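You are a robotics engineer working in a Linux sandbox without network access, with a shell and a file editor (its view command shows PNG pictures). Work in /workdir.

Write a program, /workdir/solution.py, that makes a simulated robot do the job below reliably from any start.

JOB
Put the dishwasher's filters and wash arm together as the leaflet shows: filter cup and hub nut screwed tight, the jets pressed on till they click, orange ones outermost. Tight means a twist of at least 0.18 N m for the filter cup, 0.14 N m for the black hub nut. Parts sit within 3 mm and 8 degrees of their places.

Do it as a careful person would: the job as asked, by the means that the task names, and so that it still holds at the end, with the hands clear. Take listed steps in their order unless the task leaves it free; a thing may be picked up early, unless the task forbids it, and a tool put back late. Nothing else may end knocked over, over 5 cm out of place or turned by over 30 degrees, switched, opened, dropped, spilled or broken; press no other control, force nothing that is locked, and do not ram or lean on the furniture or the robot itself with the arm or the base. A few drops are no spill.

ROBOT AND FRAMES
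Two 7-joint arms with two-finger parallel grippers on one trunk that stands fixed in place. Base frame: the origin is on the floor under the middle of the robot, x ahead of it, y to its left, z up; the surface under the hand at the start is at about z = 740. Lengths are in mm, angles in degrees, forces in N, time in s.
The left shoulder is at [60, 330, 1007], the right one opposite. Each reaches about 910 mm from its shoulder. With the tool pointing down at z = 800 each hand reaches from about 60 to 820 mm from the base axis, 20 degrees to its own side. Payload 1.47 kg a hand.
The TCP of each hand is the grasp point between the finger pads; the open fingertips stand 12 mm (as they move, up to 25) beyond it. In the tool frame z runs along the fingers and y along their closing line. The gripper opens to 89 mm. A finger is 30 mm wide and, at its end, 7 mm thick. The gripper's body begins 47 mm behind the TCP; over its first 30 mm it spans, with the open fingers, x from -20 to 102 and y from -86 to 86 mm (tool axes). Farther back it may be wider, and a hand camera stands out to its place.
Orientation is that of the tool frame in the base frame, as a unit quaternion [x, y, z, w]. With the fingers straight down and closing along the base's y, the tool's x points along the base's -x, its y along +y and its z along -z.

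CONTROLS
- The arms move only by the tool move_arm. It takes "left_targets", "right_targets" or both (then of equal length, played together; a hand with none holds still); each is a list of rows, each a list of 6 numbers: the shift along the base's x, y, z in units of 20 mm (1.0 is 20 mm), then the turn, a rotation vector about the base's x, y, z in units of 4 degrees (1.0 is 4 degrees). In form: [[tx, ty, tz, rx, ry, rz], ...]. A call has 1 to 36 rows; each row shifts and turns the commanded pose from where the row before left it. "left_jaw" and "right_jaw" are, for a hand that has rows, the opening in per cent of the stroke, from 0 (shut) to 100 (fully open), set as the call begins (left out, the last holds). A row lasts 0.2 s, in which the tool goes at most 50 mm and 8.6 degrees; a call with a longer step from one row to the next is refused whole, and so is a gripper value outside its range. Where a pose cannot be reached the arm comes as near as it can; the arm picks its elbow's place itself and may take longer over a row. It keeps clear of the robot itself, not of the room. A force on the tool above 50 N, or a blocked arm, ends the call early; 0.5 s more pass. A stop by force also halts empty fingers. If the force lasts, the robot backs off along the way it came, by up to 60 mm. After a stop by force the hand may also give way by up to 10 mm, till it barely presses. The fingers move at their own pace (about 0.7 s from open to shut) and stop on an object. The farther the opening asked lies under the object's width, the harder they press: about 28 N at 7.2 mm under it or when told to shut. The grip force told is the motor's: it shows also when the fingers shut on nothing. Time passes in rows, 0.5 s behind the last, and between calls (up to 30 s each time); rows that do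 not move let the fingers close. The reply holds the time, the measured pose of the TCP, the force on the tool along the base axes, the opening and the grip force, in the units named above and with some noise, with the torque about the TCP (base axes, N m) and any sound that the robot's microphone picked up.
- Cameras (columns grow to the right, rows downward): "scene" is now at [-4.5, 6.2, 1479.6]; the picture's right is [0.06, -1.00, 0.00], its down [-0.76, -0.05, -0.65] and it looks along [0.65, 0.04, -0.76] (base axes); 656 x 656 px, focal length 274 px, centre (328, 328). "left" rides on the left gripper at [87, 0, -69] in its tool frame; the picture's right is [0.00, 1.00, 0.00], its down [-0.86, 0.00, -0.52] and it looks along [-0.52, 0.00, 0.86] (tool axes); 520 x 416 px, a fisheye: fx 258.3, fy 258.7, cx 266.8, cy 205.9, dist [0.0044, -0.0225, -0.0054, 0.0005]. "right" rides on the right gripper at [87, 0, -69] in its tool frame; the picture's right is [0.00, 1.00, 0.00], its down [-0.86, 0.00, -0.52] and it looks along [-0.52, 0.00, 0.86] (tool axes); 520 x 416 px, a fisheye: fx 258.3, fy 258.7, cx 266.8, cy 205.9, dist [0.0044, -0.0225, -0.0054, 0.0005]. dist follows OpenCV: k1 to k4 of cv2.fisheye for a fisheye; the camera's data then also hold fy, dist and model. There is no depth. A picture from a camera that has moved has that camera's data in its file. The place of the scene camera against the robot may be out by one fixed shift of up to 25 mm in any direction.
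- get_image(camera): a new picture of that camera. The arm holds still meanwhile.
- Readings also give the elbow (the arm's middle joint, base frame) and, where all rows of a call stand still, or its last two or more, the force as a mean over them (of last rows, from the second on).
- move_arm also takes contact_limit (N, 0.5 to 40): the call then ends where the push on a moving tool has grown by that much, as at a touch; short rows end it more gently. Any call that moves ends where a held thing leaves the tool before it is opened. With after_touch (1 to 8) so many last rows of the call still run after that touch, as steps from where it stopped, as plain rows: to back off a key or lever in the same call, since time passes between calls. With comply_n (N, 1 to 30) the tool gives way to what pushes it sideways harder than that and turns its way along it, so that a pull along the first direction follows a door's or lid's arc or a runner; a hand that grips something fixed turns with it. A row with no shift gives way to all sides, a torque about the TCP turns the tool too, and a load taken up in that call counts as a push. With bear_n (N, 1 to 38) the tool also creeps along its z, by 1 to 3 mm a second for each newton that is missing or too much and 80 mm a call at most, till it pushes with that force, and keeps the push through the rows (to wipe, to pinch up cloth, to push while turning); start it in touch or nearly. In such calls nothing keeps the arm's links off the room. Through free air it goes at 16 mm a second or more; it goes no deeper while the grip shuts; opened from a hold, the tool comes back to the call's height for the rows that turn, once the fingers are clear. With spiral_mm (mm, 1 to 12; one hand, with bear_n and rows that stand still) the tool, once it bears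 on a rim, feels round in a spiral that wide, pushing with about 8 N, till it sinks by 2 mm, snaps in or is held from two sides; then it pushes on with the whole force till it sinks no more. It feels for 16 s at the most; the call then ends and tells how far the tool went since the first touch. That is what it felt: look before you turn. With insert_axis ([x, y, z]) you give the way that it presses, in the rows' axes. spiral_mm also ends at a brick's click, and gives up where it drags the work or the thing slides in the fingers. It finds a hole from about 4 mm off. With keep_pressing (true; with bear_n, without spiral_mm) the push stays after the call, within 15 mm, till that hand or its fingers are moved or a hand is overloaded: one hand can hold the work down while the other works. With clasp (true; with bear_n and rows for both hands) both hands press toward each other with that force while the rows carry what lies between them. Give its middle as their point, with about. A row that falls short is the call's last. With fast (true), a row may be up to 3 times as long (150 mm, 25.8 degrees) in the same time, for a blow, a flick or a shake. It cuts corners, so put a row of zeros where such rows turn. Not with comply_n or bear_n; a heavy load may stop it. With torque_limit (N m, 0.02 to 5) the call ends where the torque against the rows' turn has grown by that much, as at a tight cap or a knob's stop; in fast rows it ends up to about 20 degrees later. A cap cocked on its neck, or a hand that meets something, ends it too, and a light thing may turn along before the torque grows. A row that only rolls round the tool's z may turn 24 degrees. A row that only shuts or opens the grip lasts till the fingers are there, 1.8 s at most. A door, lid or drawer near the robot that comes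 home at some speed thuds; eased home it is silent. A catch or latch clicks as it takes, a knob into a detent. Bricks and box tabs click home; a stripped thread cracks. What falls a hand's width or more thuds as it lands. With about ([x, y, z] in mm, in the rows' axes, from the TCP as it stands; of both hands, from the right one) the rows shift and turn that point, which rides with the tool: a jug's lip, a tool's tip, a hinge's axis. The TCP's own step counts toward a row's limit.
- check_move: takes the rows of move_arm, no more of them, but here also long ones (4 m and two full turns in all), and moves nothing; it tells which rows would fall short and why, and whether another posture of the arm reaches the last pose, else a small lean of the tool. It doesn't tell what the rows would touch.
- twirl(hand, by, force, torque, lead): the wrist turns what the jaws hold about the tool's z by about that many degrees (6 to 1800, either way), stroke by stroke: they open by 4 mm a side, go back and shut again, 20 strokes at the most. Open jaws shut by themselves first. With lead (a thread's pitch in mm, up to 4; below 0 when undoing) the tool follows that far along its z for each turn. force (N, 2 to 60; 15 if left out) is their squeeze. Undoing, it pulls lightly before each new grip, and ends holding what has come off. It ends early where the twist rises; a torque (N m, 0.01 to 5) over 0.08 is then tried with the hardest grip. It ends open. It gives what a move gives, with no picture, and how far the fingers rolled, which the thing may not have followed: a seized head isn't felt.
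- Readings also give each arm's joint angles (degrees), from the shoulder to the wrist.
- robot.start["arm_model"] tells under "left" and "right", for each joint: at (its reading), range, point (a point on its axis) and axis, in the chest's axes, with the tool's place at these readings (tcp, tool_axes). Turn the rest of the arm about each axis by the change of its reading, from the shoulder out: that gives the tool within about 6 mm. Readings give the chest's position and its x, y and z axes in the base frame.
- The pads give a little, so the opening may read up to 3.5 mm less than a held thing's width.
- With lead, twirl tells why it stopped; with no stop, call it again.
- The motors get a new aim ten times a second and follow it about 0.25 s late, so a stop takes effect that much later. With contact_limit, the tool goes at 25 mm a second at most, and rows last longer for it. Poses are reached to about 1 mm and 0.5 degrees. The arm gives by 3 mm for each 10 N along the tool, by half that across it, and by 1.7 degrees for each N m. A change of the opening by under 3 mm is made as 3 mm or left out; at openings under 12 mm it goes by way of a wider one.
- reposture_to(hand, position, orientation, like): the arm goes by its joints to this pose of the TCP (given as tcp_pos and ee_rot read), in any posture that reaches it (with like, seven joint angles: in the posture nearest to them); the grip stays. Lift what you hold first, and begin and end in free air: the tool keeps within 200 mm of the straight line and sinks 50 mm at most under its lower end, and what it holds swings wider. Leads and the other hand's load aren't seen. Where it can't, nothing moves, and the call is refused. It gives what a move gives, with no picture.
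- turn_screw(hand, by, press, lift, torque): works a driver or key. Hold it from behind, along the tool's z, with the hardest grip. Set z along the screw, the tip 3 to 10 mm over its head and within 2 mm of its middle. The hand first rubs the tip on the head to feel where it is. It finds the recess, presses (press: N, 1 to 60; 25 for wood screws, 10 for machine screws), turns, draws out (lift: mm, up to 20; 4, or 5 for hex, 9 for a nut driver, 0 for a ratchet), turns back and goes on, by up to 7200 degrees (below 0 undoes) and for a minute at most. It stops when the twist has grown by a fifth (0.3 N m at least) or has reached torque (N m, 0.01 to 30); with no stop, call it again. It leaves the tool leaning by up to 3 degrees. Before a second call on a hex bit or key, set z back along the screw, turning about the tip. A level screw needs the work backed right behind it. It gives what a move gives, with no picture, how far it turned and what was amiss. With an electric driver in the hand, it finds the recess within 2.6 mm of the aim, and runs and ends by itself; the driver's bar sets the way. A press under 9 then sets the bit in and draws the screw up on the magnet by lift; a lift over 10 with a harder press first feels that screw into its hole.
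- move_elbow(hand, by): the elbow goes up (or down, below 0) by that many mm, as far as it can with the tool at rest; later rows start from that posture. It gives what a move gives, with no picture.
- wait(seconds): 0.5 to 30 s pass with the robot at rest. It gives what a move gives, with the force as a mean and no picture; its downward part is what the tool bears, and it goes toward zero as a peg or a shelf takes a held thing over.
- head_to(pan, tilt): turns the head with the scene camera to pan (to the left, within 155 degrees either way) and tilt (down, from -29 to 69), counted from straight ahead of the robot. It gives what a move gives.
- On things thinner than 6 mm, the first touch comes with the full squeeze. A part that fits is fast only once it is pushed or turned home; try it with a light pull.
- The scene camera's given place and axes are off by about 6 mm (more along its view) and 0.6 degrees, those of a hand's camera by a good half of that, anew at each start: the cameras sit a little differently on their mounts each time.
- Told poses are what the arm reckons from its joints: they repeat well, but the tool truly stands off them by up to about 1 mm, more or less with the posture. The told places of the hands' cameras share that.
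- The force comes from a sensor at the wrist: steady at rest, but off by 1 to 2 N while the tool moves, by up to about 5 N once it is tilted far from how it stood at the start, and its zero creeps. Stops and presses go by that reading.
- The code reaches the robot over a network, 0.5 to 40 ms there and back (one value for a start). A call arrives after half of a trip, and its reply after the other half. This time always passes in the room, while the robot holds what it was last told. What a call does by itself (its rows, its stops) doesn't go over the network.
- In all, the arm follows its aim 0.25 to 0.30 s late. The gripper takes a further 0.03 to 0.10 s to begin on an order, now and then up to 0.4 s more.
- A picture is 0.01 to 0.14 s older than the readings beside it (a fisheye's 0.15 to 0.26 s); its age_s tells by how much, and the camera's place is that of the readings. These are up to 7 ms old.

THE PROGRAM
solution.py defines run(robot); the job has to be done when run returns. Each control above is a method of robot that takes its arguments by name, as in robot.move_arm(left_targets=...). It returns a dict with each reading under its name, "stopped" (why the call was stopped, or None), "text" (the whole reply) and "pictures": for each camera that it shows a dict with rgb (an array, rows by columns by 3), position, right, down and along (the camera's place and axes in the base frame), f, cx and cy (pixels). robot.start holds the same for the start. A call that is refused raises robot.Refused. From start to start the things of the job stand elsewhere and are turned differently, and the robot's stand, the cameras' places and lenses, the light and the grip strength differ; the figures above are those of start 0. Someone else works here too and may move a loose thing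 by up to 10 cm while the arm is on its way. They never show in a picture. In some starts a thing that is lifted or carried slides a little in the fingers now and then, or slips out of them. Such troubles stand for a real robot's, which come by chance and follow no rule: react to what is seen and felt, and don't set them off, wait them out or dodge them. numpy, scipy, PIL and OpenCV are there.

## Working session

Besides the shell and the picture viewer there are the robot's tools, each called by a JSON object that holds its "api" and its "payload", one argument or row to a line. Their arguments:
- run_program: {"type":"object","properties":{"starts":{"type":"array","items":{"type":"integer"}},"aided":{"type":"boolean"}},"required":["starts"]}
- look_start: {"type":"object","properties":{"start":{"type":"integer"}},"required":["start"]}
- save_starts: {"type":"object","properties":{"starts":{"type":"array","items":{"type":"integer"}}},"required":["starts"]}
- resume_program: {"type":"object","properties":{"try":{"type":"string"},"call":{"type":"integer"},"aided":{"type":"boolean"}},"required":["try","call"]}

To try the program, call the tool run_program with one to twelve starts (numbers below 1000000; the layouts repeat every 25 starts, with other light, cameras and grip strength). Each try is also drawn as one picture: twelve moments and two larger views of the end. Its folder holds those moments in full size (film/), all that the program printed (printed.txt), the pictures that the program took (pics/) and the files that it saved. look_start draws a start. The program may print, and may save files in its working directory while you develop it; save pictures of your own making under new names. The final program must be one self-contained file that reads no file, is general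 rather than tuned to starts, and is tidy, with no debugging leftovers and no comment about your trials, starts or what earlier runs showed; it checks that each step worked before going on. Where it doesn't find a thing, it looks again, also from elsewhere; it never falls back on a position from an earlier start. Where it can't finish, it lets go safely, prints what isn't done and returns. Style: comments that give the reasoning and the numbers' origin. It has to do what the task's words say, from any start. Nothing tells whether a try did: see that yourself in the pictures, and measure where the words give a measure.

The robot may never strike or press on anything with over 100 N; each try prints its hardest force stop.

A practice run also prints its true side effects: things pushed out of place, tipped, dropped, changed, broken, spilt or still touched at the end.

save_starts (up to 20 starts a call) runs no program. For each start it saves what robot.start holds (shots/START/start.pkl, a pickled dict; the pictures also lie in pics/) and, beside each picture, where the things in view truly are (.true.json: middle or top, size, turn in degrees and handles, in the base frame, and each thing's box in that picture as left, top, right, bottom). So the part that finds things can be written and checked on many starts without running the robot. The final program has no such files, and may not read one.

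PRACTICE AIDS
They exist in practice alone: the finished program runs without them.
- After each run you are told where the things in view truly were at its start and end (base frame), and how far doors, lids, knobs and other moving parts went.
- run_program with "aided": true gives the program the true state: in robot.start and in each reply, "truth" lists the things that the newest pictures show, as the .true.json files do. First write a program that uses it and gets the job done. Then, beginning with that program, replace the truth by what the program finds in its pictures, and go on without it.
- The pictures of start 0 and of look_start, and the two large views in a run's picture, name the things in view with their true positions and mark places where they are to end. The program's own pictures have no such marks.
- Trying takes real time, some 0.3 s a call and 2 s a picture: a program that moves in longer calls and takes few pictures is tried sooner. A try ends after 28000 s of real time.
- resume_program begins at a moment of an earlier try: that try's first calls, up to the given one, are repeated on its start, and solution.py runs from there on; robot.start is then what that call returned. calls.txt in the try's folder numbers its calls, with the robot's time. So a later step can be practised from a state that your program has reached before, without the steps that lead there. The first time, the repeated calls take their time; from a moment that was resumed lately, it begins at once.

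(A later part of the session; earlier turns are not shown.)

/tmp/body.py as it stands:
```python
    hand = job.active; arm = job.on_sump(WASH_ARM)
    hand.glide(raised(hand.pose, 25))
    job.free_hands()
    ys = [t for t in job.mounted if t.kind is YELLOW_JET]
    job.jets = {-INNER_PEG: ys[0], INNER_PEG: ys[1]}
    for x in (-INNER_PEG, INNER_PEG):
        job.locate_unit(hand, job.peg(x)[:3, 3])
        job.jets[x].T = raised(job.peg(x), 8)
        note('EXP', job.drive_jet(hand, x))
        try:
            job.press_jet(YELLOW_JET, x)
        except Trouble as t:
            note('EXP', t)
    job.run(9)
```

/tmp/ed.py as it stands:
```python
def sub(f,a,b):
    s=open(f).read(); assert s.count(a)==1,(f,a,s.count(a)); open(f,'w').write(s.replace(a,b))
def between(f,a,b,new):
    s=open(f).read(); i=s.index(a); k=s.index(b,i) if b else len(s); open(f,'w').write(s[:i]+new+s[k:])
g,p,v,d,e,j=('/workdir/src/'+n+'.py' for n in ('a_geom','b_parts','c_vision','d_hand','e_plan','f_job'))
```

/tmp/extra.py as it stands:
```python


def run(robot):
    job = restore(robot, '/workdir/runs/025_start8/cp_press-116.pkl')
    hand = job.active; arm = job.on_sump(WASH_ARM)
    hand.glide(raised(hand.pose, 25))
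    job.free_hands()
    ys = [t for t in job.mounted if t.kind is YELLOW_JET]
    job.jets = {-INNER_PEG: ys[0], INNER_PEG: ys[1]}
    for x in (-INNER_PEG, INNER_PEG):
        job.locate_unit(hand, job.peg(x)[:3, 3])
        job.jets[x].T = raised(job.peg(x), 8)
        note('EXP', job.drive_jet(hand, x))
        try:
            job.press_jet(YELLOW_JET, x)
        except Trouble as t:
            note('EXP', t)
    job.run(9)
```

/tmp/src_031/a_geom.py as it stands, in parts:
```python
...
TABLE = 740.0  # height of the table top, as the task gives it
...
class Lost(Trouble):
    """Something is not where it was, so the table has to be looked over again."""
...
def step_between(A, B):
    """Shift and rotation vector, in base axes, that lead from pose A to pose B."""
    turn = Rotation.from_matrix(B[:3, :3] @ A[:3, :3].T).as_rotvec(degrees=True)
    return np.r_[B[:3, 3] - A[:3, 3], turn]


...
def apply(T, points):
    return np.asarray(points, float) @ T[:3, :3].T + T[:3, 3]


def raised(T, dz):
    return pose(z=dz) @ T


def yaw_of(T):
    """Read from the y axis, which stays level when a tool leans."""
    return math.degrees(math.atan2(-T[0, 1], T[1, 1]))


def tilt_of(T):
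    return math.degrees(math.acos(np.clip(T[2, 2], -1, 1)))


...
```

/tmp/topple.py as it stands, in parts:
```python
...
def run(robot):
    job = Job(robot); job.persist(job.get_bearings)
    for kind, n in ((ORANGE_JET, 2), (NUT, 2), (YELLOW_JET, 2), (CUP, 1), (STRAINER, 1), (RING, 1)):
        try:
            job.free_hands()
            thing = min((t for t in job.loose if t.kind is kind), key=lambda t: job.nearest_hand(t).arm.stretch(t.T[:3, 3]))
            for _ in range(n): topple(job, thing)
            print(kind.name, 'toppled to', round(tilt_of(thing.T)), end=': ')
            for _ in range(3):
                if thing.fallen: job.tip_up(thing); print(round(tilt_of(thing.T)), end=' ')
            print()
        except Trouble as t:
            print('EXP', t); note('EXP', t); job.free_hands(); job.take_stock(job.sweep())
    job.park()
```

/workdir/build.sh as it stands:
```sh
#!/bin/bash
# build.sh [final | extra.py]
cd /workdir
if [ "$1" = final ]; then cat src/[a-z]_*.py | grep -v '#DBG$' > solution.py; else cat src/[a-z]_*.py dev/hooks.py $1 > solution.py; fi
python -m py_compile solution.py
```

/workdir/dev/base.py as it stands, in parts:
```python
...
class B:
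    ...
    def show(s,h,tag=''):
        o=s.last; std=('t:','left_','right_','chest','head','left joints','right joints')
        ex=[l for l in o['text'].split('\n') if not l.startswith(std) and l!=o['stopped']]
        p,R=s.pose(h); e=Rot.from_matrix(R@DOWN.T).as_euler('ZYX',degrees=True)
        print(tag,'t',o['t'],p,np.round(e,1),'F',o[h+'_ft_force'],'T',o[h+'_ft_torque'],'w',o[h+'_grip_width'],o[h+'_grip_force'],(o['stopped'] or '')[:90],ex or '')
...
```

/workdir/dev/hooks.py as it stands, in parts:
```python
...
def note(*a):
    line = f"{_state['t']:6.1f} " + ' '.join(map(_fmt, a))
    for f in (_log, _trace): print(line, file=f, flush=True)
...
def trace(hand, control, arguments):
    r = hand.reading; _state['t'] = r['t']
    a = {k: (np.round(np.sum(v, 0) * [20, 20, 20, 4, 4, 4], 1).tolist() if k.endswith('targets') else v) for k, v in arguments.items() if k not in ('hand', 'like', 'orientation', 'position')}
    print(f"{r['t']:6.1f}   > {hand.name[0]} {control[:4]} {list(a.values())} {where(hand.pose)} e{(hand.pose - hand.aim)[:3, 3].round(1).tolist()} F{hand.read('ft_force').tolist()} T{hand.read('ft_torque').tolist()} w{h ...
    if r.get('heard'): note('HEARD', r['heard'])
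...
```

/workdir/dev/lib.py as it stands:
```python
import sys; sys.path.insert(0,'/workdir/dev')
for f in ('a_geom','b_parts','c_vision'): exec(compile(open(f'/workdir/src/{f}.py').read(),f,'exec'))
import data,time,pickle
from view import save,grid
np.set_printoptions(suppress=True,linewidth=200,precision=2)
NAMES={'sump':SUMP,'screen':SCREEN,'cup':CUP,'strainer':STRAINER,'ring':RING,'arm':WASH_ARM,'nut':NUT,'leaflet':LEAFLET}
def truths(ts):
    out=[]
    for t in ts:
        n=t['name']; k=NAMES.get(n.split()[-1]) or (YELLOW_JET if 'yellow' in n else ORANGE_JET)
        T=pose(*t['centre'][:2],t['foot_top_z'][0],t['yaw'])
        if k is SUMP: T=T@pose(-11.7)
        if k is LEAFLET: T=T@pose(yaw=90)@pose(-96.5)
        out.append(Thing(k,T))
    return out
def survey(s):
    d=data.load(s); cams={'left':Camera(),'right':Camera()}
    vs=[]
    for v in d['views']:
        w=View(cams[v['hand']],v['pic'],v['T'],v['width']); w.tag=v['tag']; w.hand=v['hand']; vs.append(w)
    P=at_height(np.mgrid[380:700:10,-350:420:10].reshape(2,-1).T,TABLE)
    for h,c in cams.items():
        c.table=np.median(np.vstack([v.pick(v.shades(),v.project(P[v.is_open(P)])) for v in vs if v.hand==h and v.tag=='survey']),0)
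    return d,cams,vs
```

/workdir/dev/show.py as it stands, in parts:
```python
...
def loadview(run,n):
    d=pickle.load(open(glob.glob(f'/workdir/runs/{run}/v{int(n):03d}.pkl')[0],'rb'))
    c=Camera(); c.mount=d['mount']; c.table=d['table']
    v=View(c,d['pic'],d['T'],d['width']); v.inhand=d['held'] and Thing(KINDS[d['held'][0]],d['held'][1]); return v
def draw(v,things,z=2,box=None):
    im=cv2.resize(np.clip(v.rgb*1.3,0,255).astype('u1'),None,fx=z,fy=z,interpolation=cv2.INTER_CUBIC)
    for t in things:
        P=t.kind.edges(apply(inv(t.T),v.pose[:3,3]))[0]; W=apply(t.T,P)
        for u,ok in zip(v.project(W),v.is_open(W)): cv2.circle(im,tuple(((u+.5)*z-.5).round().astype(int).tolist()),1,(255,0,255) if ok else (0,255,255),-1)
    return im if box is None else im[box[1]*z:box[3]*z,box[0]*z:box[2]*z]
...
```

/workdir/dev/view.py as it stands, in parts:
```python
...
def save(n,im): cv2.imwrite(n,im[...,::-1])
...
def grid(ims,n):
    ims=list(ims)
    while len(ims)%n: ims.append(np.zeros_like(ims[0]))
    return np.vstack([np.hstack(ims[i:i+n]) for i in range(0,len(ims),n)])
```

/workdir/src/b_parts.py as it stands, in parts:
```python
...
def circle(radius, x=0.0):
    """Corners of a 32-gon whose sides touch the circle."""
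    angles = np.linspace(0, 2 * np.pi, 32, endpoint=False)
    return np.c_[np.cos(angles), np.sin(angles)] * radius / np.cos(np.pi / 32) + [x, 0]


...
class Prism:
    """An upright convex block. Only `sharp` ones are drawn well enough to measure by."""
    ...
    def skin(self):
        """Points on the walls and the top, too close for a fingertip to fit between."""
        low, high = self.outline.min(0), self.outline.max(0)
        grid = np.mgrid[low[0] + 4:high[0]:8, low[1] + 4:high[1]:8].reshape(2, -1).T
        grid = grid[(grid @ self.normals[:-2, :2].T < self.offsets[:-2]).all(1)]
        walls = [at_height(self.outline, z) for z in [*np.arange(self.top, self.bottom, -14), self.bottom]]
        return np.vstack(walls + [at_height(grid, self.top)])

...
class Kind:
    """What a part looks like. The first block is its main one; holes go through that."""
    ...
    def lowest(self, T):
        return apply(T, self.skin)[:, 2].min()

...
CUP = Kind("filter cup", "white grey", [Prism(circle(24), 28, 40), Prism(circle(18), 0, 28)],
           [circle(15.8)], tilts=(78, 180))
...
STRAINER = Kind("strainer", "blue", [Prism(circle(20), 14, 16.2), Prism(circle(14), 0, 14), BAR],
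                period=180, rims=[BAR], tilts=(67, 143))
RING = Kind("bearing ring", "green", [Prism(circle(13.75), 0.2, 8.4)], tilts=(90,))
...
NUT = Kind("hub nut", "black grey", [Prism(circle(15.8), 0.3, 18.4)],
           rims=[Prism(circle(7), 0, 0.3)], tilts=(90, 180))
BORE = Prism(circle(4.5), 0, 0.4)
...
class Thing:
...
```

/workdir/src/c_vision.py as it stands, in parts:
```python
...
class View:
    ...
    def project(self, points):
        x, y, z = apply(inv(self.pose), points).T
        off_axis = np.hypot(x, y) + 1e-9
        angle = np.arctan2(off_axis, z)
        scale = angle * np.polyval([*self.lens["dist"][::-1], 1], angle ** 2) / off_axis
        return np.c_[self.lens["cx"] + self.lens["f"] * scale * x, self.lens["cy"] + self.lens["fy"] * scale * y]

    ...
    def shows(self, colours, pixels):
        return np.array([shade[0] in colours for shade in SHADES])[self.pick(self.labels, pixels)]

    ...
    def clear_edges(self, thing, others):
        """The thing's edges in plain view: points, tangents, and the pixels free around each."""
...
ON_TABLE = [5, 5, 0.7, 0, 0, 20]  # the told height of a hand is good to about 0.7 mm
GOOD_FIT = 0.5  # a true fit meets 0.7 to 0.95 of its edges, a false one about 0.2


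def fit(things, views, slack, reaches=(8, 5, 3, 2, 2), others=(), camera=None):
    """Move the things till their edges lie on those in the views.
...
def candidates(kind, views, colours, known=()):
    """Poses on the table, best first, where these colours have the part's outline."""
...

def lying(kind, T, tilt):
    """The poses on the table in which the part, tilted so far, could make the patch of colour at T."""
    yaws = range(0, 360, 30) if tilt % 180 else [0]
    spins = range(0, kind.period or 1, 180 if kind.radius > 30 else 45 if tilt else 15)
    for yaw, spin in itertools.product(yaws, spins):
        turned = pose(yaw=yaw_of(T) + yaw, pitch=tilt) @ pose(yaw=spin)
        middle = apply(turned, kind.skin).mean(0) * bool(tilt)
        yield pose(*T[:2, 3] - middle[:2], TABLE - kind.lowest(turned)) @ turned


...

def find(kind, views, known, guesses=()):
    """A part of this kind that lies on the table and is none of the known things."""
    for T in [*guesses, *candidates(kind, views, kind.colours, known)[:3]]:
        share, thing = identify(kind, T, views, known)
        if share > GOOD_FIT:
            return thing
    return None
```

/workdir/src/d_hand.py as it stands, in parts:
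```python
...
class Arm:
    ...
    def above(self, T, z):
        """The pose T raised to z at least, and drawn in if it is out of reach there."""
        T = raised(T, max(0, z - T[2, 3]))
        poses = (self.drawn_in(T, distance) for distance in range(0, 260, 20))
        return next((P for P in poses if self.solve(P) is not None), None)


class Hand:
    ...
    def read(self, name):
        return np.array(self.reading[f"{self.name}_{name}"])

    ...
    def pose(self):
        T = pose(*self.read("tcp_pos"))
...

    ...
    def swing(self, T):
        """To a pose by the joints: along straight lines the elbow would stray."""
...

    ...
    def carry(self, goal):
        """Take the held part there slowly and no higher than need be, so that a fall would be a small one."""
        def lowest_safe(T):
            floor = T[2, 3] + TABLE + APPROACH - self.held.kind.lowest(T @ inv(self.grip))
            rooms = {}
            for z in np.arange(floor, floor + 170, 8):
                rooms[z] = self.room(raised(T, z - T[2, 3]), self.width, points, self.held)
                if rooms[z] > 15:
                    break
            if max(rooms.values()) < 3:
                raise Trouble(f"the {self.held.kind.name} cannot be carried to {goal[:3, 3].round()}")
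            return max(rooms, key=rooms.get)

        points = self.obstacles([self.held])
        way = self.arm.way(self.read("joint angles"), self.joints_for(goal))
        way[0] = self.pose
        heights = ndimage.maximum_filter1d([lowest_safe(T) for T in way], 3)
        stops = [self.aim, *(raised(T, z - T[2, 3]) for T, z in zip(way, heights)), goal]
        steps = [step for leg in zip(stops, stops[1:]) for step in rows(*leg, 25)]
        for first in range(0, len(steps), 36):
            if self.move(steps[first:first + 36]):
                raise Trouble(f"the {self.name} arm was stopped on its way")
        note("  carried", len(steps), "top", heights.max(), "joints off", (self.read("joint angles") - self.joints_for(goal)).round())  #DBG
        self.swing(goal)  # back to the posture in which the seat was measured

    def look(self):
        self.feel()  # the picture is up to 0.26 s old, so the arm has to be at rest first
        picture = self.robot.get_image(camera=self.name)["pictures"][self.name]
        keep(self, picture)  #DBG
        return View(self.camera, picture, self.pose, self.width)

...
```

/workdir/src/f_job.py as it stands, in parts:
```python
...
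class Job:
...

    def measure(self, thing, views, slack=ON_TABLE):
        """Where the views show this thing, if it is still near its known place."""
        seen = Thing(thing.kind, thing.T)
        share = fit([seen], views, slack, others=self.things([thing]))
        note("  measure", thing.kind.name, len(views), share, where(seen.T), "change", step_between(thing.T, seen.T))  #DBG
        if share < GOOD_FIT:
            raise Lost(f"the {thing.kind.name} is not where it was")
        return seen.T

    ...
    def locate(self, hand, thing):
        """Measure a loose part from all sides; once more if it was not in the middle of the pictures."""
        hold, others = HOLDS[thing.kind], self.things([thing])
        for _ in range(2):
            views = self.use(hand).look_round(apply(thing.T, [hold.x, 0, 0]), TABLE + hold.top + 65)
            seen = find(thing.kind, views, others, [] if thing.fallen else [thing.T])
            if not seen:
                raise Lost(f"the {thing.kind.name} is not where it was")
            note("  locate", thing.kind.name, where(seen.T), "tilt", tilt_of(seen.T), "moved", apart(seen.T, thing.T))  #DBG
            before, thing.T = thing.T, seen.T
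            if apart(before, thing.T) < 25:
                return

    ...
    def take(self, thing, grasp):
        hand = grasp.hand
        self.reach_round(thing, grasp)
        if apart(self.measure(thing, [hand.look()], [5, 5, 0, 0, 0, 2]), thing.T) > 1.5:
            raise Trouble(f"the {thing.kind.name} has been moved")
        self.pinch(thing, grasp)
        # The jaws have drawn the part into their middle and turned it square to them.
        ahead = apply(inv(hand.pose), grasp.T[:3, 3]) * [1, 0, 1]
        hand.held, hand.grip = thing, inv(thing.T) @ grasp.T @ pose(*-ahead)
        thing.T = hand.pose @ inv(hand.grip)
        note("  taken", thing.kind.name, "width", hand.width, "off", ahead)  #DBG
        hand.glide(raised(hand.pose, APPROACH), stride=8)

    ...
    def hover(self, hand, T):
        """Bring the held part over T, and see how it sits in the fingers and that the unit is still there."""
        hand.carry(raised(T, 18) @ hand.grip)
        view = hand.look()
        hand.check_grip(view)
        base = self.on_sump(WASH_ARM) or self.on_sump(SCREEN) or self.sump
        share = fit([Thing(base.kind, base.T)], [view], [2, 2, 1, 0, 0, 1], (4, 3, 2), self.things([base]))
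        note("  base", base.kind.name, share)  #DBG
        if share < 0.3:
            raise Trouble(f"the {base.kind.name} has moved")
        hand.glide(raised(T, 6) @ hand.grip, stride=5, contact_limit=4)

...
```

View /workdir/runs/032_start9/film.png

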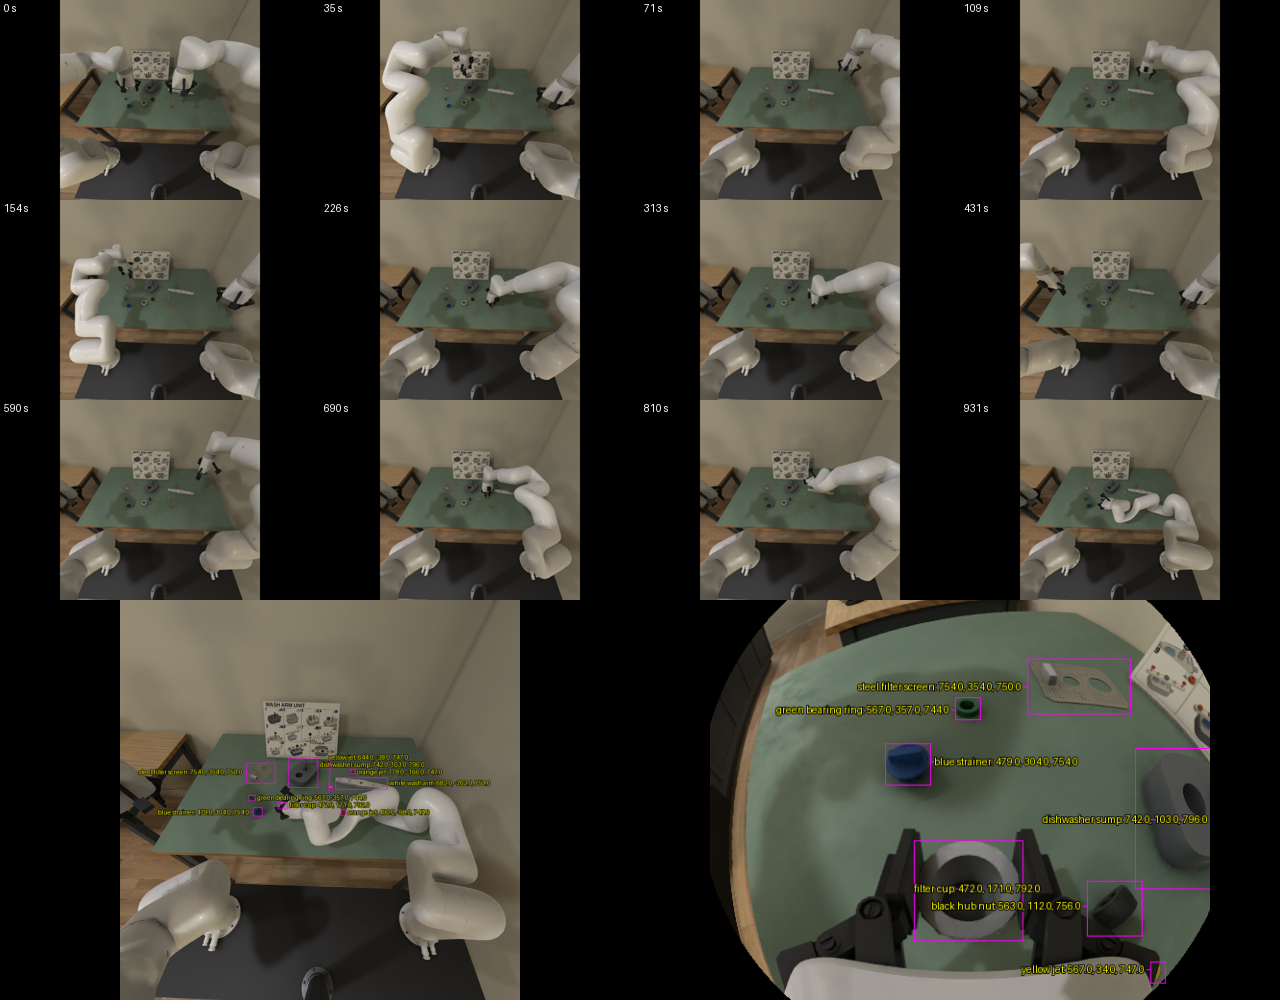

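```bash
cd /workdir; cat > /tmp/rp.py <<'E'
import re,sys,numpy as np
last={}
rows=[]
tprev=0
for l in open('runs/032_start9/trace.txt'):
    m=re.match(r'\s*([\d.]+)\s+> (\w) (\w+) .*?\(([-\d.]+),([-\d.]+),([-\d.]+);([-\d.]+)\)',l)
    if not m: 
        if 'pic' in l: tprev=None
        continue
    t=float(m[1]);h=m[2];p=np.array([float(m[i]) for i in (4,5,6,7)])
    if m[3]=='repo' and h in last and tprev is not None:
        d=p-last[h]; rows.append((np.linalg.norm(d[:3]),abs((d[3]+180)%360-180),t-tprev))
    last[h]=p;tprev=t
rows.sort()
for r in rows[::3]: print(np.round(r,1),end=' ')
E
python /tmp/rp.py; grep -n "carried" -A1 runs/032_start9/trace.txt | cut -c1-150 | head -30
```

```text
[0.3 0.  0.7] [0.4 0.1 1. ] [0.6 0.  1.2] [1.  0.2 1.1] [ 10.2 108.7   3.4] [16.1 23.3  1.8] [20.3  7.7  1.1] [ 22.9 165.2   4.3] [ 23.5 108.4   3.6] [24.7  0.3  1. ] [27.6  0.1  1. ] [29.8  0.1  0.8] [31.7 98.8  2.7] [45.4  0.   0.9] [53.5  0.   1. ] [69.5  0.   1.2] [96.8  0.7  1.3] [120.2   0.    1.3] [142.6   0.    4.3] [401.5   7.6   1.7] [493.7  28.8   3.4] 152: 201.4   carried 29 top 806.75 joints off [-8.  0. 13.  1. -8. -3.  5.]
153- 202.4   > r repo [] (497.7,-104.3,800.5;-24.0) e[-0.1, -0.1, -0.1] F[1.2, -0.2, -0.3] T[0.04, 0.1, 0.04] w21.6  
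--
191: 244.0   carried 19 top 803.77 joints off [-8.  0. 10.  0. -5. -4.  3.]
192- 244.9   > r repo [] (477.6,-103.8,796.8;-53.0) e[-0.2, 0.4, 0.3] F[1.4, -0.2, -0.4] T[0.05, 0.12, 0.14] w21.6  
--
230: 291.8   carried 34 top 802.35 joints off [-17.   6.  40.   0. -27.  -2.  17.]
231- 293.3   > r repo [] (477.7,-104.0,800.4;-1.7) e[-0.1, 0.2, -0.2] F[0.8, -0.6, 0.0] T[0.04, 0.04, -0.07] w21.6  
--
269: 336.4   carried 27 top 801.41 joints off [-36.   9.  36.  -1.   3.  -2. -28.]
270- 337.8   > r repo [] (477.9,-104.6,796.9;-153.9) e[0.1, -0.4, 0.4] F[-0.7, -1.2, -0.6] T[0.11, -0.1, 0.11] w21.6  
--
309: 386.6   carried 31 top 809.83 joints off [  7.   1. -19.   1.  15.  -4.  -5.]
310- 387.7   > l repo [] (562.8,101.1,804.9;-83.2) e[-0.1, 0.2, -0.0] F[0.7, 0.3, -1.0] T[0.07, 0.03, 0.13] w32.0  
--
520: 650.4   carried 26 top 802.17 joints off [ 39.  12. -46.   3. -17.   7.  45.]
521- 652.0   > r repo [] (595.8,-66.6,798.7;-165.6) e[0.0, -0.4, -0.0] F[-0.9, -1.3, -0.3] T[0.09, -0.1, 0.15] w17.9  
--
558: 702.0   carried 33 top 804.20 joints off [ 13.   1. -16.   1.  -4.   2.  14.]
559- 703.1   > r repo [] (616.4,-66.5,797.3;-165.4) e[0.6, -0.3, 0.5] F[-1.0, -0.9, -0.3] T[0.06, -0.09, 0.09] w17.9  
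--
597: 746.6   carried 26 top 819.11 joints off [ 16.   2. -19.  -2.  -4.  -4.  16.]
598- 747.8   > r repo [] (635.6,-66.1,799.0;-143.8) e[-0.2, 0.1, 0.3] F[-0.4, -0.7, -0.4] T[0.06, -0.06, 0.05] w17.9  
--
636: 799.5   carried 34 top 810.92 joints off [-14.   1.  17.   1.   5.   3. -15.]
637- 800.6   > r repo [] (636.3,-46.7,797.1;-141.8) e[0.5, -0.5, 0.3] F[-0.3, -0.8, -0.5] T[0.08, -0.07, 0.07] w17.9  
--
676: 860.1   carried 34 top 823.86 joints off [-9.  0.  9.  0.  1.  1. -6.]
677- 861.0   > l repo [] (511.0,169.5,811.0;154.4) e[-0.1, 0.4, 0.1] F[0.4, 0.8, -0.4] T[-0.07, 0.02, -0.07] w46.7  
--
```

```bash
cd /workdir; cat dev/show.py; cat dev/res.py; grep -n "pic\|hub nut" runs/032_start9/trace.txt | sed -n '/locate hub nut/,/EXP/p' | cut -c1-100
```

```text
# show.py run n [n...] : pictures with held part's model edges
exec(open('/workdir/dev/lib.py').read())
import glob
KINDS={k.name:k for k in list(NAMES.values())+[YELLOW_JET,ORANGE_JET]}
def loadview(run,n):
    d=pickle.load(open(glob.glob(f'/workdir/runs/{run}/v{int(n):03d}.pkl')[0],'rb'))
    c=Camera(); c.mount=d['mount']; c.table=d['table']
    v=View(c,d['pic'],d['T'],d['width']); v.inhand=d['held'] and Thing(KINDS[d['held'][0]],d['held'][1]); return v
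def draw(v,things,z=2,box=None):
    im=cv2.resize(np.clip(v.rgb*1.3,0,255).astype('u1'),None,fx=z,fy=z,interpolation=cv2.INTER_CUBIC)
    for t in things:
        P=t.kind.edges(apply(inv(t.T),v.pose[:3,3]))[0]; W=apply(t.T,P)
        for u,ok in zip(v.project(W),v.is_open(W)): cv2.circle(im,tuple(((u+.5)*z-.5).round().astype(int).tolist()),1,(255,0,255) if ok else (0,255,255),-1)
    return im if box is None else im[box[1]*z:box[3]*z,box[0]*z:box[2]*z]
if __name__=='__main__':
    vs=[loadview(sys.argv[1],n) for n in sys.argv[2:]]
    save('/tmp/a.png',grid([draw(v,[v.inhand] if v.inhand else [],2 if len(vs)<5 else 1) for v in vs],2 if len(vs)<5 else 4))
"""res.py RUN CP [body.py]: build a solution.py that goes on from a checkpoint; prints the call number."""
import sys, glob, pickle, subprocess
run = glob.glob(f'/workdir/runs/{sys.argv[1]}_*')[0]; cp = sys.argv[2]
path = f'{run}/cp_{cp}.pkl'
t = pickle.load(open(path, 'rb'))['t']
calls = [l.split() for l in open(f'{run}/calls.txt') if l.split() and l.split()[0].isdigit()]
near = [c for c in calls if abs(float(c[1]) - t) < 0.06 and c[3] != 'get_image'] or [min(calls, key=lambda c: abs(float(c[1]) - t))]
print(run.split('/')[-1], 'call', near[-1], 't', t)
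body = open(sys.argv[3]).read() if len(sys.argv) > 3 and sys.argv[3].endswith('.py') else f"    job.run(job.steps()[{sys.argv[3] if len(sys.argv) > 3 else cp}:])\n"
open('/tmp/extra.py', 'w').write(f"\n\ndef run(robot):\n    job = restore(robot, '{path}')\n{body}")
subprocess.run(['/workdir/build.sh', '/tmp/extra.py'])
296: 371.1   locate hub nut (567.7,86.9,739.4;6.7) tilt 0.00 moved 0.25
297: 371.1 TOPPLE hub nut left (562.9,100.9,774.9;-83.3)
302:         pic 72
303: 376.3   measure hub nut 1 0.67 (568.2,86.1,739.4;6.8) change [ 0.52 -0.84  0.   -0.   -0.    0.
306: 378.5   taken hub nut width 32.00 off [-0.41  0.    0.31]
318:         pic 73
321:         pic 74
324:         pic 75
325: 406.0   locate hub nut (561.7,120.6,756.2;-83.3) tilt 90.00 moved 4.16
328:         pic 76
331:         pic 77
334:         pic 78
335: 416.6   locate hub nut (561.6,120.9,755.9;-82.9) tilt 90.00 moved 0.26
336: 416.6 TOPPLE hub nut left (562.9,100.9,767.5;-82.9)
341:         pic 79
342: 421.7   measure hub nut 1 0.45 (561.8,120.6,755.9;-83.1) change [ 0.19 -0.29  0.   -0.    0.   
343: 421.7 EXP the hub nut is not where it was
```

```bash
cd /workdir; ./build.sh; cat > /tmp/s.py <<'E'
__name__='x'
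exec(open('/workdir/dev/show.py').read())
vs=[loadview('032_start9',n) for n in (72,76,77,78,79,166)]
up=Thing(NUT,pose(568.2,86.1,739.4))
t=Thing(NUT,pose(561.7,120.7,755.9,-83,90))
cup=Thing(CUP,pose(548.3,151.1,758.1,152.9,78))
ims=[]
for v,th in zip(vs,[up,t,t,t,t,cup]):
    u=v.project(apply(th.T,[th.kind.waist]))[0].astype(int)
    r=52
    ims.append(draw(v,[th],4,(u[0]-r,u[1]-r,u[0]+r,u[1]+r)))
save('/tmp/a.png',grid(ims,3))
E
python /tmp/s.py
```

```text
(no output)
```

View /tmp/a.png

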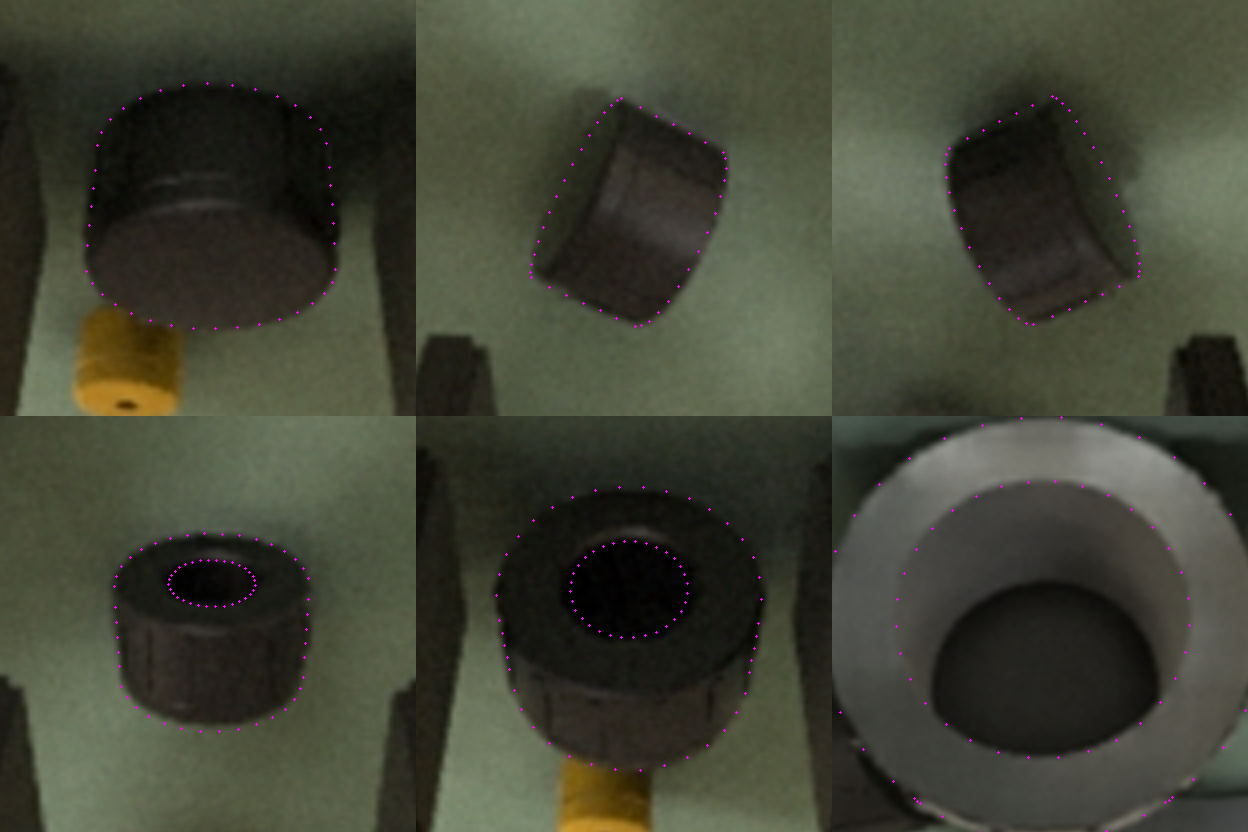

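```bash
cd /workdir; cat > /tmp/e.py <<'E'
exec(open('/tmp/ed.py').read())
between(d,'        heights = ndimage.maximum_filter1d','    def look(self):','''        heights = ndimage.maximum_filter1d([lowest_safe(T) for T in way], 5)
        stops = [self.arm.above(raised(T, -300), z) for T, z in zip(way, heights)]
        for T in stops[:-1:2] + stops[-1:] + [goal]:  # hops of 40 mm leave the arm no time to gain speed
            if T is not None and norm(step_between(self.aim, T)) > 1:
                self.swing(T)
        note("  carried", len(stops), "top", heights.max())  #DBG

''')
sub(j,'def measure(self, thing, views, slack=ON_TABLE):','def measure(self, thing, views, slack=ON_TABLE, least=GOOD_FIT):')
sub(j,'''        if share < GOOD_FIT:
            raise Lost(f"the {thing.kind.name} is not where it was")
        return seen.T''','''        if share < least:
            raise Lost(f"the {thing.kind.name} is not where it was")
        return seen.T''')
sub(j,'[5, 5, 0, 0, 0, 2]), thing.T) > 1.5','[5, 5, 0, 0, 0, 2], FAIR_FIT), thing.T) > 1.5')
sub(j,'if share < 0.3:','if share < FAIR_FIT:')
sub(v,'''a false one about 0.2
''','''a false one about 0.2
FAIR_FIT = 0.3  # enough in a picture from between the fingers, whose shadow hides edges
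''')
E
python /tmp/e.py; sed -n '/def carry/,/def look(/p' src/d_hand.py; sed -i 's/((ORANGE_JET, 2), (NUT, 2), (YELLOW_JET, 2), (CUP, 1), (STRAINER, 1), (RING, 1))/((NUT, 2), (STRAINER, 1), (RING, 1), (CUP, 1))/' /tmp/topple.py; ./build.sh /tmp/topple.py
```

```text
    def carry(self, goal):
        """Take the held part there slowly and no higher than need be, so that a fall would be a small one."""
        def lowest_safe(T):
            floor = T[2, 3] + TABLE + APPROACH - self.held.kind.lowest(T @ inv(self.grip))
            rooms = {}
            for z in np.arange(floor, floor + 170, 8):
                rooms[z] = self.room(raised(T, z - T[2, 3]), self.width, points, self.held)
                if rooms[z] > 15:
                    break
            if max(rooms.values()) < 3:
                raise Trouble(f"the {self.held.kind.name} cannot be carried to {goal[:3, 3].round()}")
            return max(rooms, key=rooms.get)

        points = self.obstacles([self.held])
        way = self.arm.way(self.read("joint angles"), self.joints_for(goal))
        way[0] = self.pose
        heights = ndimage.maximum_filter1d([lowest_safe(T) for T in way], 5)
        stops = [self.arm.above(raised(T, -300), z) for T, z in zip(way, heights)]
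        for T in stops[:-1:2] + stops[-1:] + [goal]:  # hops of 40 mm leave the arm no time to gain speed
            if T is not None and norm(step_between(self.aim, T)) > 1:
                self.swing(T)
        note("  carried", len(stops), "top", heights.max())  #DBG

    def look(self):
```

{"api": "run_program", "payload": {
  "starts": [9]
}}

```text
start 9: the program ran to its end; ended at 923 s after 711 calls; force stops 0; side effects: none; picture: runs/033_start9/film.png
truly, at the start (base frame, mm): dishwasher sump middle [742.0, 103.0, 796.0], turned -31.0 degrees; steel filter screen middle [754.0, 354.0, 750.0], turned 157.0 degrees; blue strainer middle [479.0, 304.0, 754.0], turned 161.0 degrees; green bearing ring middle [567.0, 357.0, 744.0], turned 76.0 degrees; white wash arm middle [682.0, -202.0, 751.0], turned 80.0 degrees; filter cup middle [502.0, 160.0, 760.0], turned 77.0 degrees; black hub nut middle [568.0, 87.0, 749.0], turned 16.0 degrees; yellow jet middle [567.0, 34.0, 747.0], turned 50.0 degrees; yellow jet middle [588.0, -73.0, 747.0], turned -121.0 degrees; orange jet middle [778.0, -166.0, 747.0], turned 32.0 degrees; orange jet middle [489.0, -98.0, 747.0], turned 177.0 degrees
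truly, at the end (base frame, mm): dishwasher sump middle [742.0, 103.0, 796.0], turned -31.0 degrees; steel filter screen middle [754.0, 354.0, 750.0], turned 157.0 degrees; blue strainer middle [479.0, 297.0, 759.0], turned -21.0 degrees; green bearing ring middle [557.0, 332.0, 744.0], turned 152.0 degrees; white wash arm middle [682.0, -202.0, 751.0], turned 80.0 degrees; filter cup middle [505.0, 188.0, 762.0], turned -161.0 degrees; black hub nut middle [561.0, 110.0, 750.0], turned 4.0 degrees; yellow jet middle [567.0, 34.0, 747.0], turned 50.0 degrees; yellow jet middle [588.0, -73.0, 747.0], turned -121.0 degrees; orange jet middle [778.0, -166.0, 747.0], turned 32.0 degrees; orange jet middle [489.0, -98.0, 747.0], turned 177.0 degrees
hub nut toppled to 0: 
strainer toppled to 67: EXP the strainer is not where it was
bearing ring toppled to 90: 0 
EXP the filter cup is not where it was
```

```bash
cd /workdir; grep -v "calibrated\|stock" runs/033_start9/log.txt | cut -c1-130;  grep stock runs/033_start9/log.txt | sed 's/.*missing/missing/'; grep "pic\|locate\|EXP" runs/033_start9/trace.txt | grep -B1 "locate\|EXP" | grep pic | tr -d '\n ' 
```

```text
 182.3   locate hub nut (568.0,87.2,739.3;4.6) tilt 0.00 moved 0.62
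 182.3 TOPPLE hub nut left (562.9,100.9,774.9;-85.4)
 187.5   measure hub nut 1 0.66 (568.1,86.3,739.3;4.6) change [ 0.13 -0.91  0.   -0.   -0.   -0.03]
 189.5   taken hub nut width 32.00 off [ 0.19 -0.   -0.06]
 204.6   carried 28 top 809.19
 222.8   locate hub nut (561.9,120.6,756.1;-84.7) tilt 90.00 moved 4.13
 233.5   locate hub nut (562.2,120.4,756.0;-85.2) tilt 90.00 moved 0.28
 233.5 TOPPLE hub nut left (562.9,100.9,767.5;-85.2)
 238.8   measure hub nut 1 0.52 (562.1,120.8,756.0;-85.2) change [-0.07  0.38  0.    0.    0.    0.06]
 241.0   taken hub nut width 31.50 off [-0.29  0.    0.01]
 255.2   carried 28 top 804.49
 273.5   locate hub nut (560.7,109.3,740.0;-21.0) tilt 0.00 moved 3.47
 284.3   locate strainer (479.3,303.7,739.4;160.1) tilt 0.00 moved 0.36
 284.3 TOPPLE strainer left (487.1,305.1,773.2;70.1)
 290.4   measure strainer 1 0.78 (478.8,302.5,739.4;160.3) change [-0.52 -1.12  0.    0.   -0.    0.18]
 292.4   taken strainer width 39.60 off [ 0.37 -0.    0.57]
 310.1   carried 32 top 803.63
 328.0   locate strainer (475.4,284.2,752.8;165.0) tilt 67.00 moved 4.07
 340.7 EXP the strainer is not where it was
 561.8   locate bearing ring (567.0,356.5,739.9;35.5) tilt 0.00 moved 0.37
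 561.8 TOPPLE bearing ring left (560.8,358.8,773.9;65.5)
 569.1   measure bearing ring 1 0.89 (566.0,356.4,739.9;35.5) change [-0.99 -0.06  0.    0.    0.    0.03]
 571.3   taken bearing ring width 27.10 off [ 0.37 -0.    0.04]
 584.6   carried 22 top 805.81
 602.6   locate bearing ring (555.5,339.6,753.3;61.5) tilt 90.00 moved 5.57
 613.1   locate bearing ring (555.6,339.8,753.2;61.9) tilt 90.00 moved 0.19
 613.1 tip up bearing ring left 90.00 (555.6,339.8,753.2;61.9) to (560.8,338.8,763.0;61.9)
 621.1   measure bearing ring 1 0.89 (555.4,339.8,753.2;61.9) change [-0.2  -0.01  0.    0.   -0.   -0.05]
 623.1   taken bearing ring width 27.60 off [-0.06  0.   -0.06]
 639.7   carried 29 top 798.74
 657.6   locate bearing ring (556.6,331.8,739.7;-114.6) tilt 0.00 moved 1.84
 669.8   locate filter cup (502.1,159.2,739.2;53.1) tilt 0.00 moved 0.51
 669.8 TOPPLE filter cup left (511.1,169.1,780.9;-66.9)
 677.2   measure filter cup 1 0.71 (500.9,159.2,739.2;53.2) change [-1.22  0.05  0.    0.    0.    0.09]
 679.8   taken filter cup width 46.70 off [-0.05 -0.    0.06]
 693.6   carried 23 top 819.74
 711.8 EXP the filter cup is not where it was
missing []
missing []
missing []
pic43pic47pic50pic54pic57pic61pic64pic115pic119pic122pic126pic129pic133
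```

```bash
cd /workdir; ./build.sh; grep stock runs/033_start9/log.txt | grep -o "('\(strainer\|filter cup\|hub nut\)[^)]*)"; cat > /tmp/s.py <<'E'
__name__='x'
exec(open('/workdir/dev/show.py').read())
ims=[]
for ns,c in (((52,53,54),(560.7,109.3,750)),((62,63,64),(479,297,757)),((65,66,67),(479,297,757)),((131,132,133),(505,188,762))):
  for n in ns:
    v=loadview('033_start9',n)
    u=v.project(np.array([c]))[0].astype(int); r=52
    ims.append(draw(v,[],3,(u[0]-r,u[1]-r,u[0]+r,u[1]+r)))
save('/tmp/a.png',grid(ims,4))
E
python /tmp/s.py
```

```text
('filter cup', '(501.7,159.3,739.4;27.6)
('strainer', '(479.2,303.3,739.9;160.4)
('hub nut', '(567.7,86.7,739.8;0.5)
('filter cup', '(501.6,159.2,739.5;47.5)
('strainer', '(474.9,284.0,752.9;164.7)
('hub nut', '(560.1,109.4,758.4;4.3)
('filter cup', '(497.3,205.9,757.4;-68.4)
('strainer', '(475.3,284.0,753.1;165.1)
('hub nut', '(560.2,109.4,758.4;2.5)
```

View /tmp/a.png

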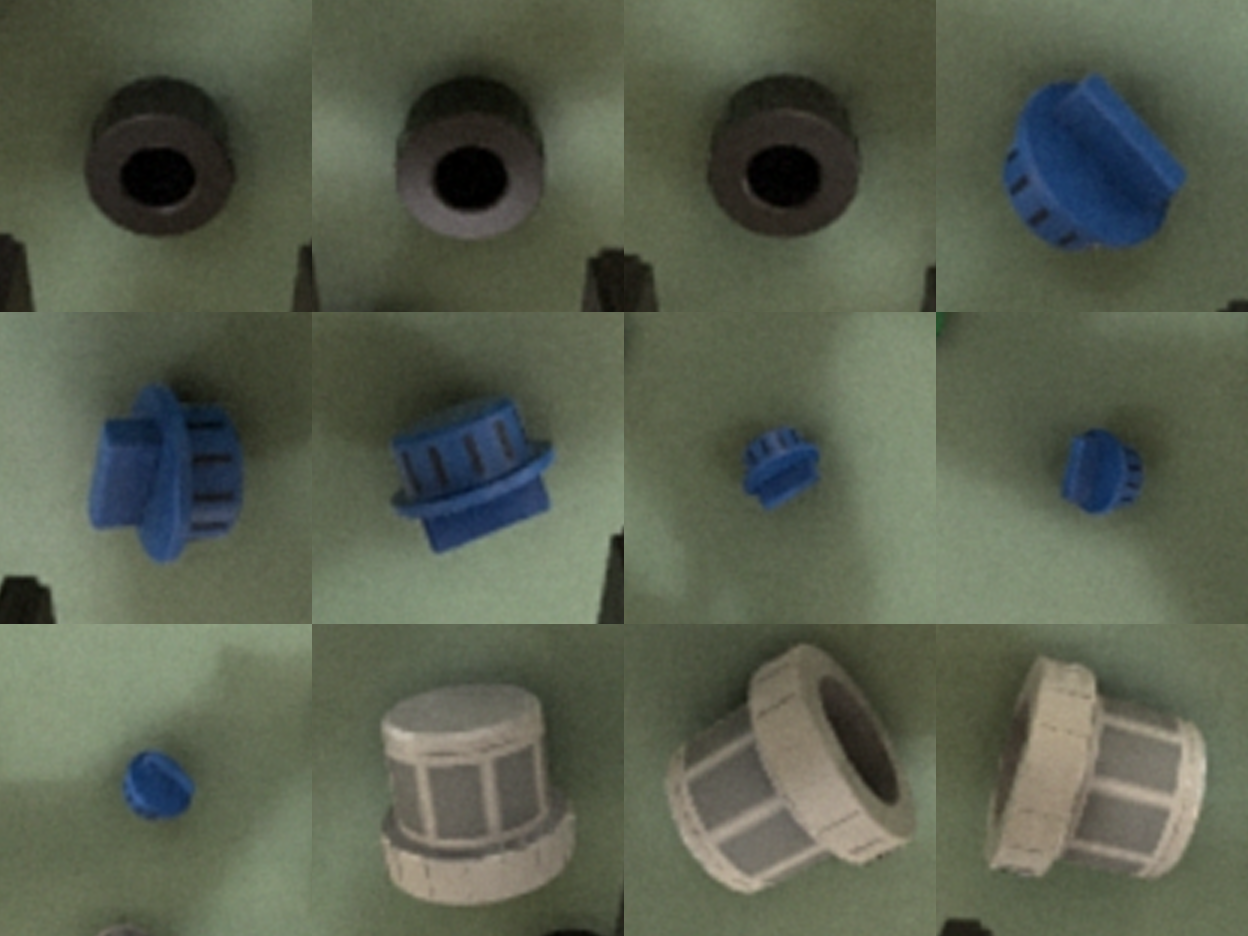

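```bash
cd /workdir; cat > /tmp/e.py <<'E'
exec(open('/tmp/ed.py').read())
between(v,'def lying(','def find(','''def lying(kind, T, tilt, views):
    """The likeliest poses on the table in which the part, tilted so far, makes the patch of colour at T."""
    spins = range(0, kind.period or 1, 180 if kind.radius > 30 else 30 if tilt else 15)
    if not tilt:
        return [pose(*T[:2, 3], TABLE, yaw_of(T) + spin) for spin in spins]
    shifts, rated = np.mgrid[-9:10:3, -9:10:3, 0:1].reshape(3, -1).T, []
    for yaw, spin in itertools.product(range(0, 360, 15 if tilt < 180 else 360), spins):
        turned = pose(yaw=yaw, pitch=tilt) @ pose(yaw=spin)
        P = pose(*T[:2, 3] - apply(turned, kind.skin).mean(0)[:2], TABLE - kind.lowest(turned)) @ turned
        points = (apply(P, kind.skin[::3]) + shifts[:, None]).reshape(-1, 3)
        shown = sum(view.shows(kind.colours, view.project(points)) for view in views).reshape(len(shifts), -1).sum(1)
        rated.append((shown.max(), pose(*shifts[shown.argmax()]) @ P))
    return [P for _, P in sorted(rated, key=lambda rating: -rating[0])[:6]]


def identify(kind, T, views, others):
    """The best fit of a part near T, upright or fallen over, and the share of its edges that it meets."""
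    def rate(P):
        thing = Thing(kind, P)
        share = fit([thing], views, ON_TABLE, others=others)
        edges = sum(len(view.clear_edges(thing, others)[0]) for view in views)
        return (share - 0.4) * edges, share, thing  # edges met speak for a pose, the rest against it

    def best(tilts):
        return max((rate(P) for tilt in tilts for P in lying(kind, T, tilt, views)), key=lambda rating: rating[0])

    if kind.tilts:
        views = sorted(views, key=lambda view: norm((view.pose - T)[:3, 3]))[:6]
    _, share, thing = best([0] + [tilt for tilt in kind.tilts if tilt == 180])
    if kind.tilts and share < 0.7:
        _, share, thing = best([0, *kind.tilts])
    return share, thing


''')
sub(j,'''            seen = find(thing.kind, views, others, [] if thing.fallen else [thing.T])
''','''            guess = pose(*apply(thing.T, thing.kind.skin).mean(0)) if thing.fallen else thing.T
            seen = find(thing.kind, views, others, [guess])
''')
E
python /tmp/e.py; ./build.sh; cat > /tmp/s.py <<'E'
__name__='x'
exec(open('/workdir/dev/show.py').read())
import time
V=lambda r,ns:[loadview(r,n) for n in ns]
vs=V('033_start9',(52,53,54)); ws=V('032_start9',(76,77,78,79))
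for r in (7,7.4,7.7,8,8.3):
    k=Kind("hub nut", "black grey", [Prism(circle(15.8), 0.3, 18.4)], rims=[Prism(circle(r), 0, 0.3)], tilts=(90, 180))
    print(r, round(fit([Thing(k,pose(560.7,109.3,758.4,0,180))],vs,ON_TABLE),2), round(fit([Thing(k,pose(561.7,120.7,755.9,-83,90))],ws,ON_TABLE),2))
for k,run,ns,c in ((STRAINER,'033_start9',(62,63,64),(479,297)),(CUP,'033_start9',(131,132,133),(505,188)),(CUP,'033_start9',(131,132,133),(511,169)),(NUT,'032_start9',(76,77,78),(563,112)),(NUT,'033_start9',(52,53,54),(563,112)),(RING,'033_start9',(117,118,119),(556,335))):
    t=time.time(); vs=V(run,ns); s,th=identify(k,pose(*c,740),vs,[]); 
    print(k.name,round(s,2),th.T[:3,3].round(1),round(tilt_of(th.T)),round(time.time()-t,1),[T[:2,3] for T in candidates(k,vs,k.colours)[:3]])
E
python /tmp/s.py
```

```text
7 0.61 0.59
7.4 0.63 0.68
7.7 0.86 0.67
8 0.88 0.66
8.3 0.81 0.56
strainer 0.42 [475.5 284.  752.9] 67 0.9 [array([480., 295.])]
filter cup 0.6 [498.  205.5 757.3] 78 0.3 [array([504., 190.]), array([654., 184.]), array([630., 121.])]
filter cup 0.19 [504.4 179.5 779.9] 180 0.3 [array([504., 190.]), array([654., 184.]), array([630., 121.])]
hub nut 0.68 [561.6 120.9 755.9] 90 0.3 [array([561., 112.]), array([696., 178.]), array([663., 100.])]
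hub nut 0.86 [560.7 109.3 740. ] 0 0.1 [array([561., 109.]), array([696., 178.]), array([663., 103.])]
bearing ring 0.91 [559.6 347.2 753.3] 90 0.2 [array([558., 346.])]
```

```bash
cd /workdir; sed -i 's/rims=\[Prism(circle(7), 0, 0.3)\]/rims=[Prism(circle(7.9), 0, 0.3)]/' src/b_parts.py; ./build.sh; cat > /tmp/s.py <<'E'
__name__='x'
exec(open('/workdir/dev/show.py').read())
V=lambda r,ns:[loadview(r,n) for n in ns]
ims=[]
for k,run,ns,c in ((STRAINER,'033_start9',(62,63,64),(479,297)),(CUP,'033_start9',(131,132,133),(505,188))):
    vs=V(run,ns); s,th=identify(k,pose(*c,740),vs,[]); 
    s=fit([th],vs,[5,5,3,10,10,10]); print(s,th.T[:3,3],tilt_of(th.T),k.lowest(th.T))
    for v in vs:
        u=v.project(np.array([[*c,757]]))[0].astype(int); r=50
        ims.append(draw(v,[th],4,(u[0]-r,u[1]-r,u[0]+r,u[1]+r)))
save('/tmp/a.png',grid(ims,3))
E
python /tmp/s.py
```

```text
0.5483870967741935 [475.77 283.69 753.11] 68.66981935131167 739.4943587385885
0.6434426229508197 [497.81 205.72 757.76] 79.5260411256681 739.1487364353287
```

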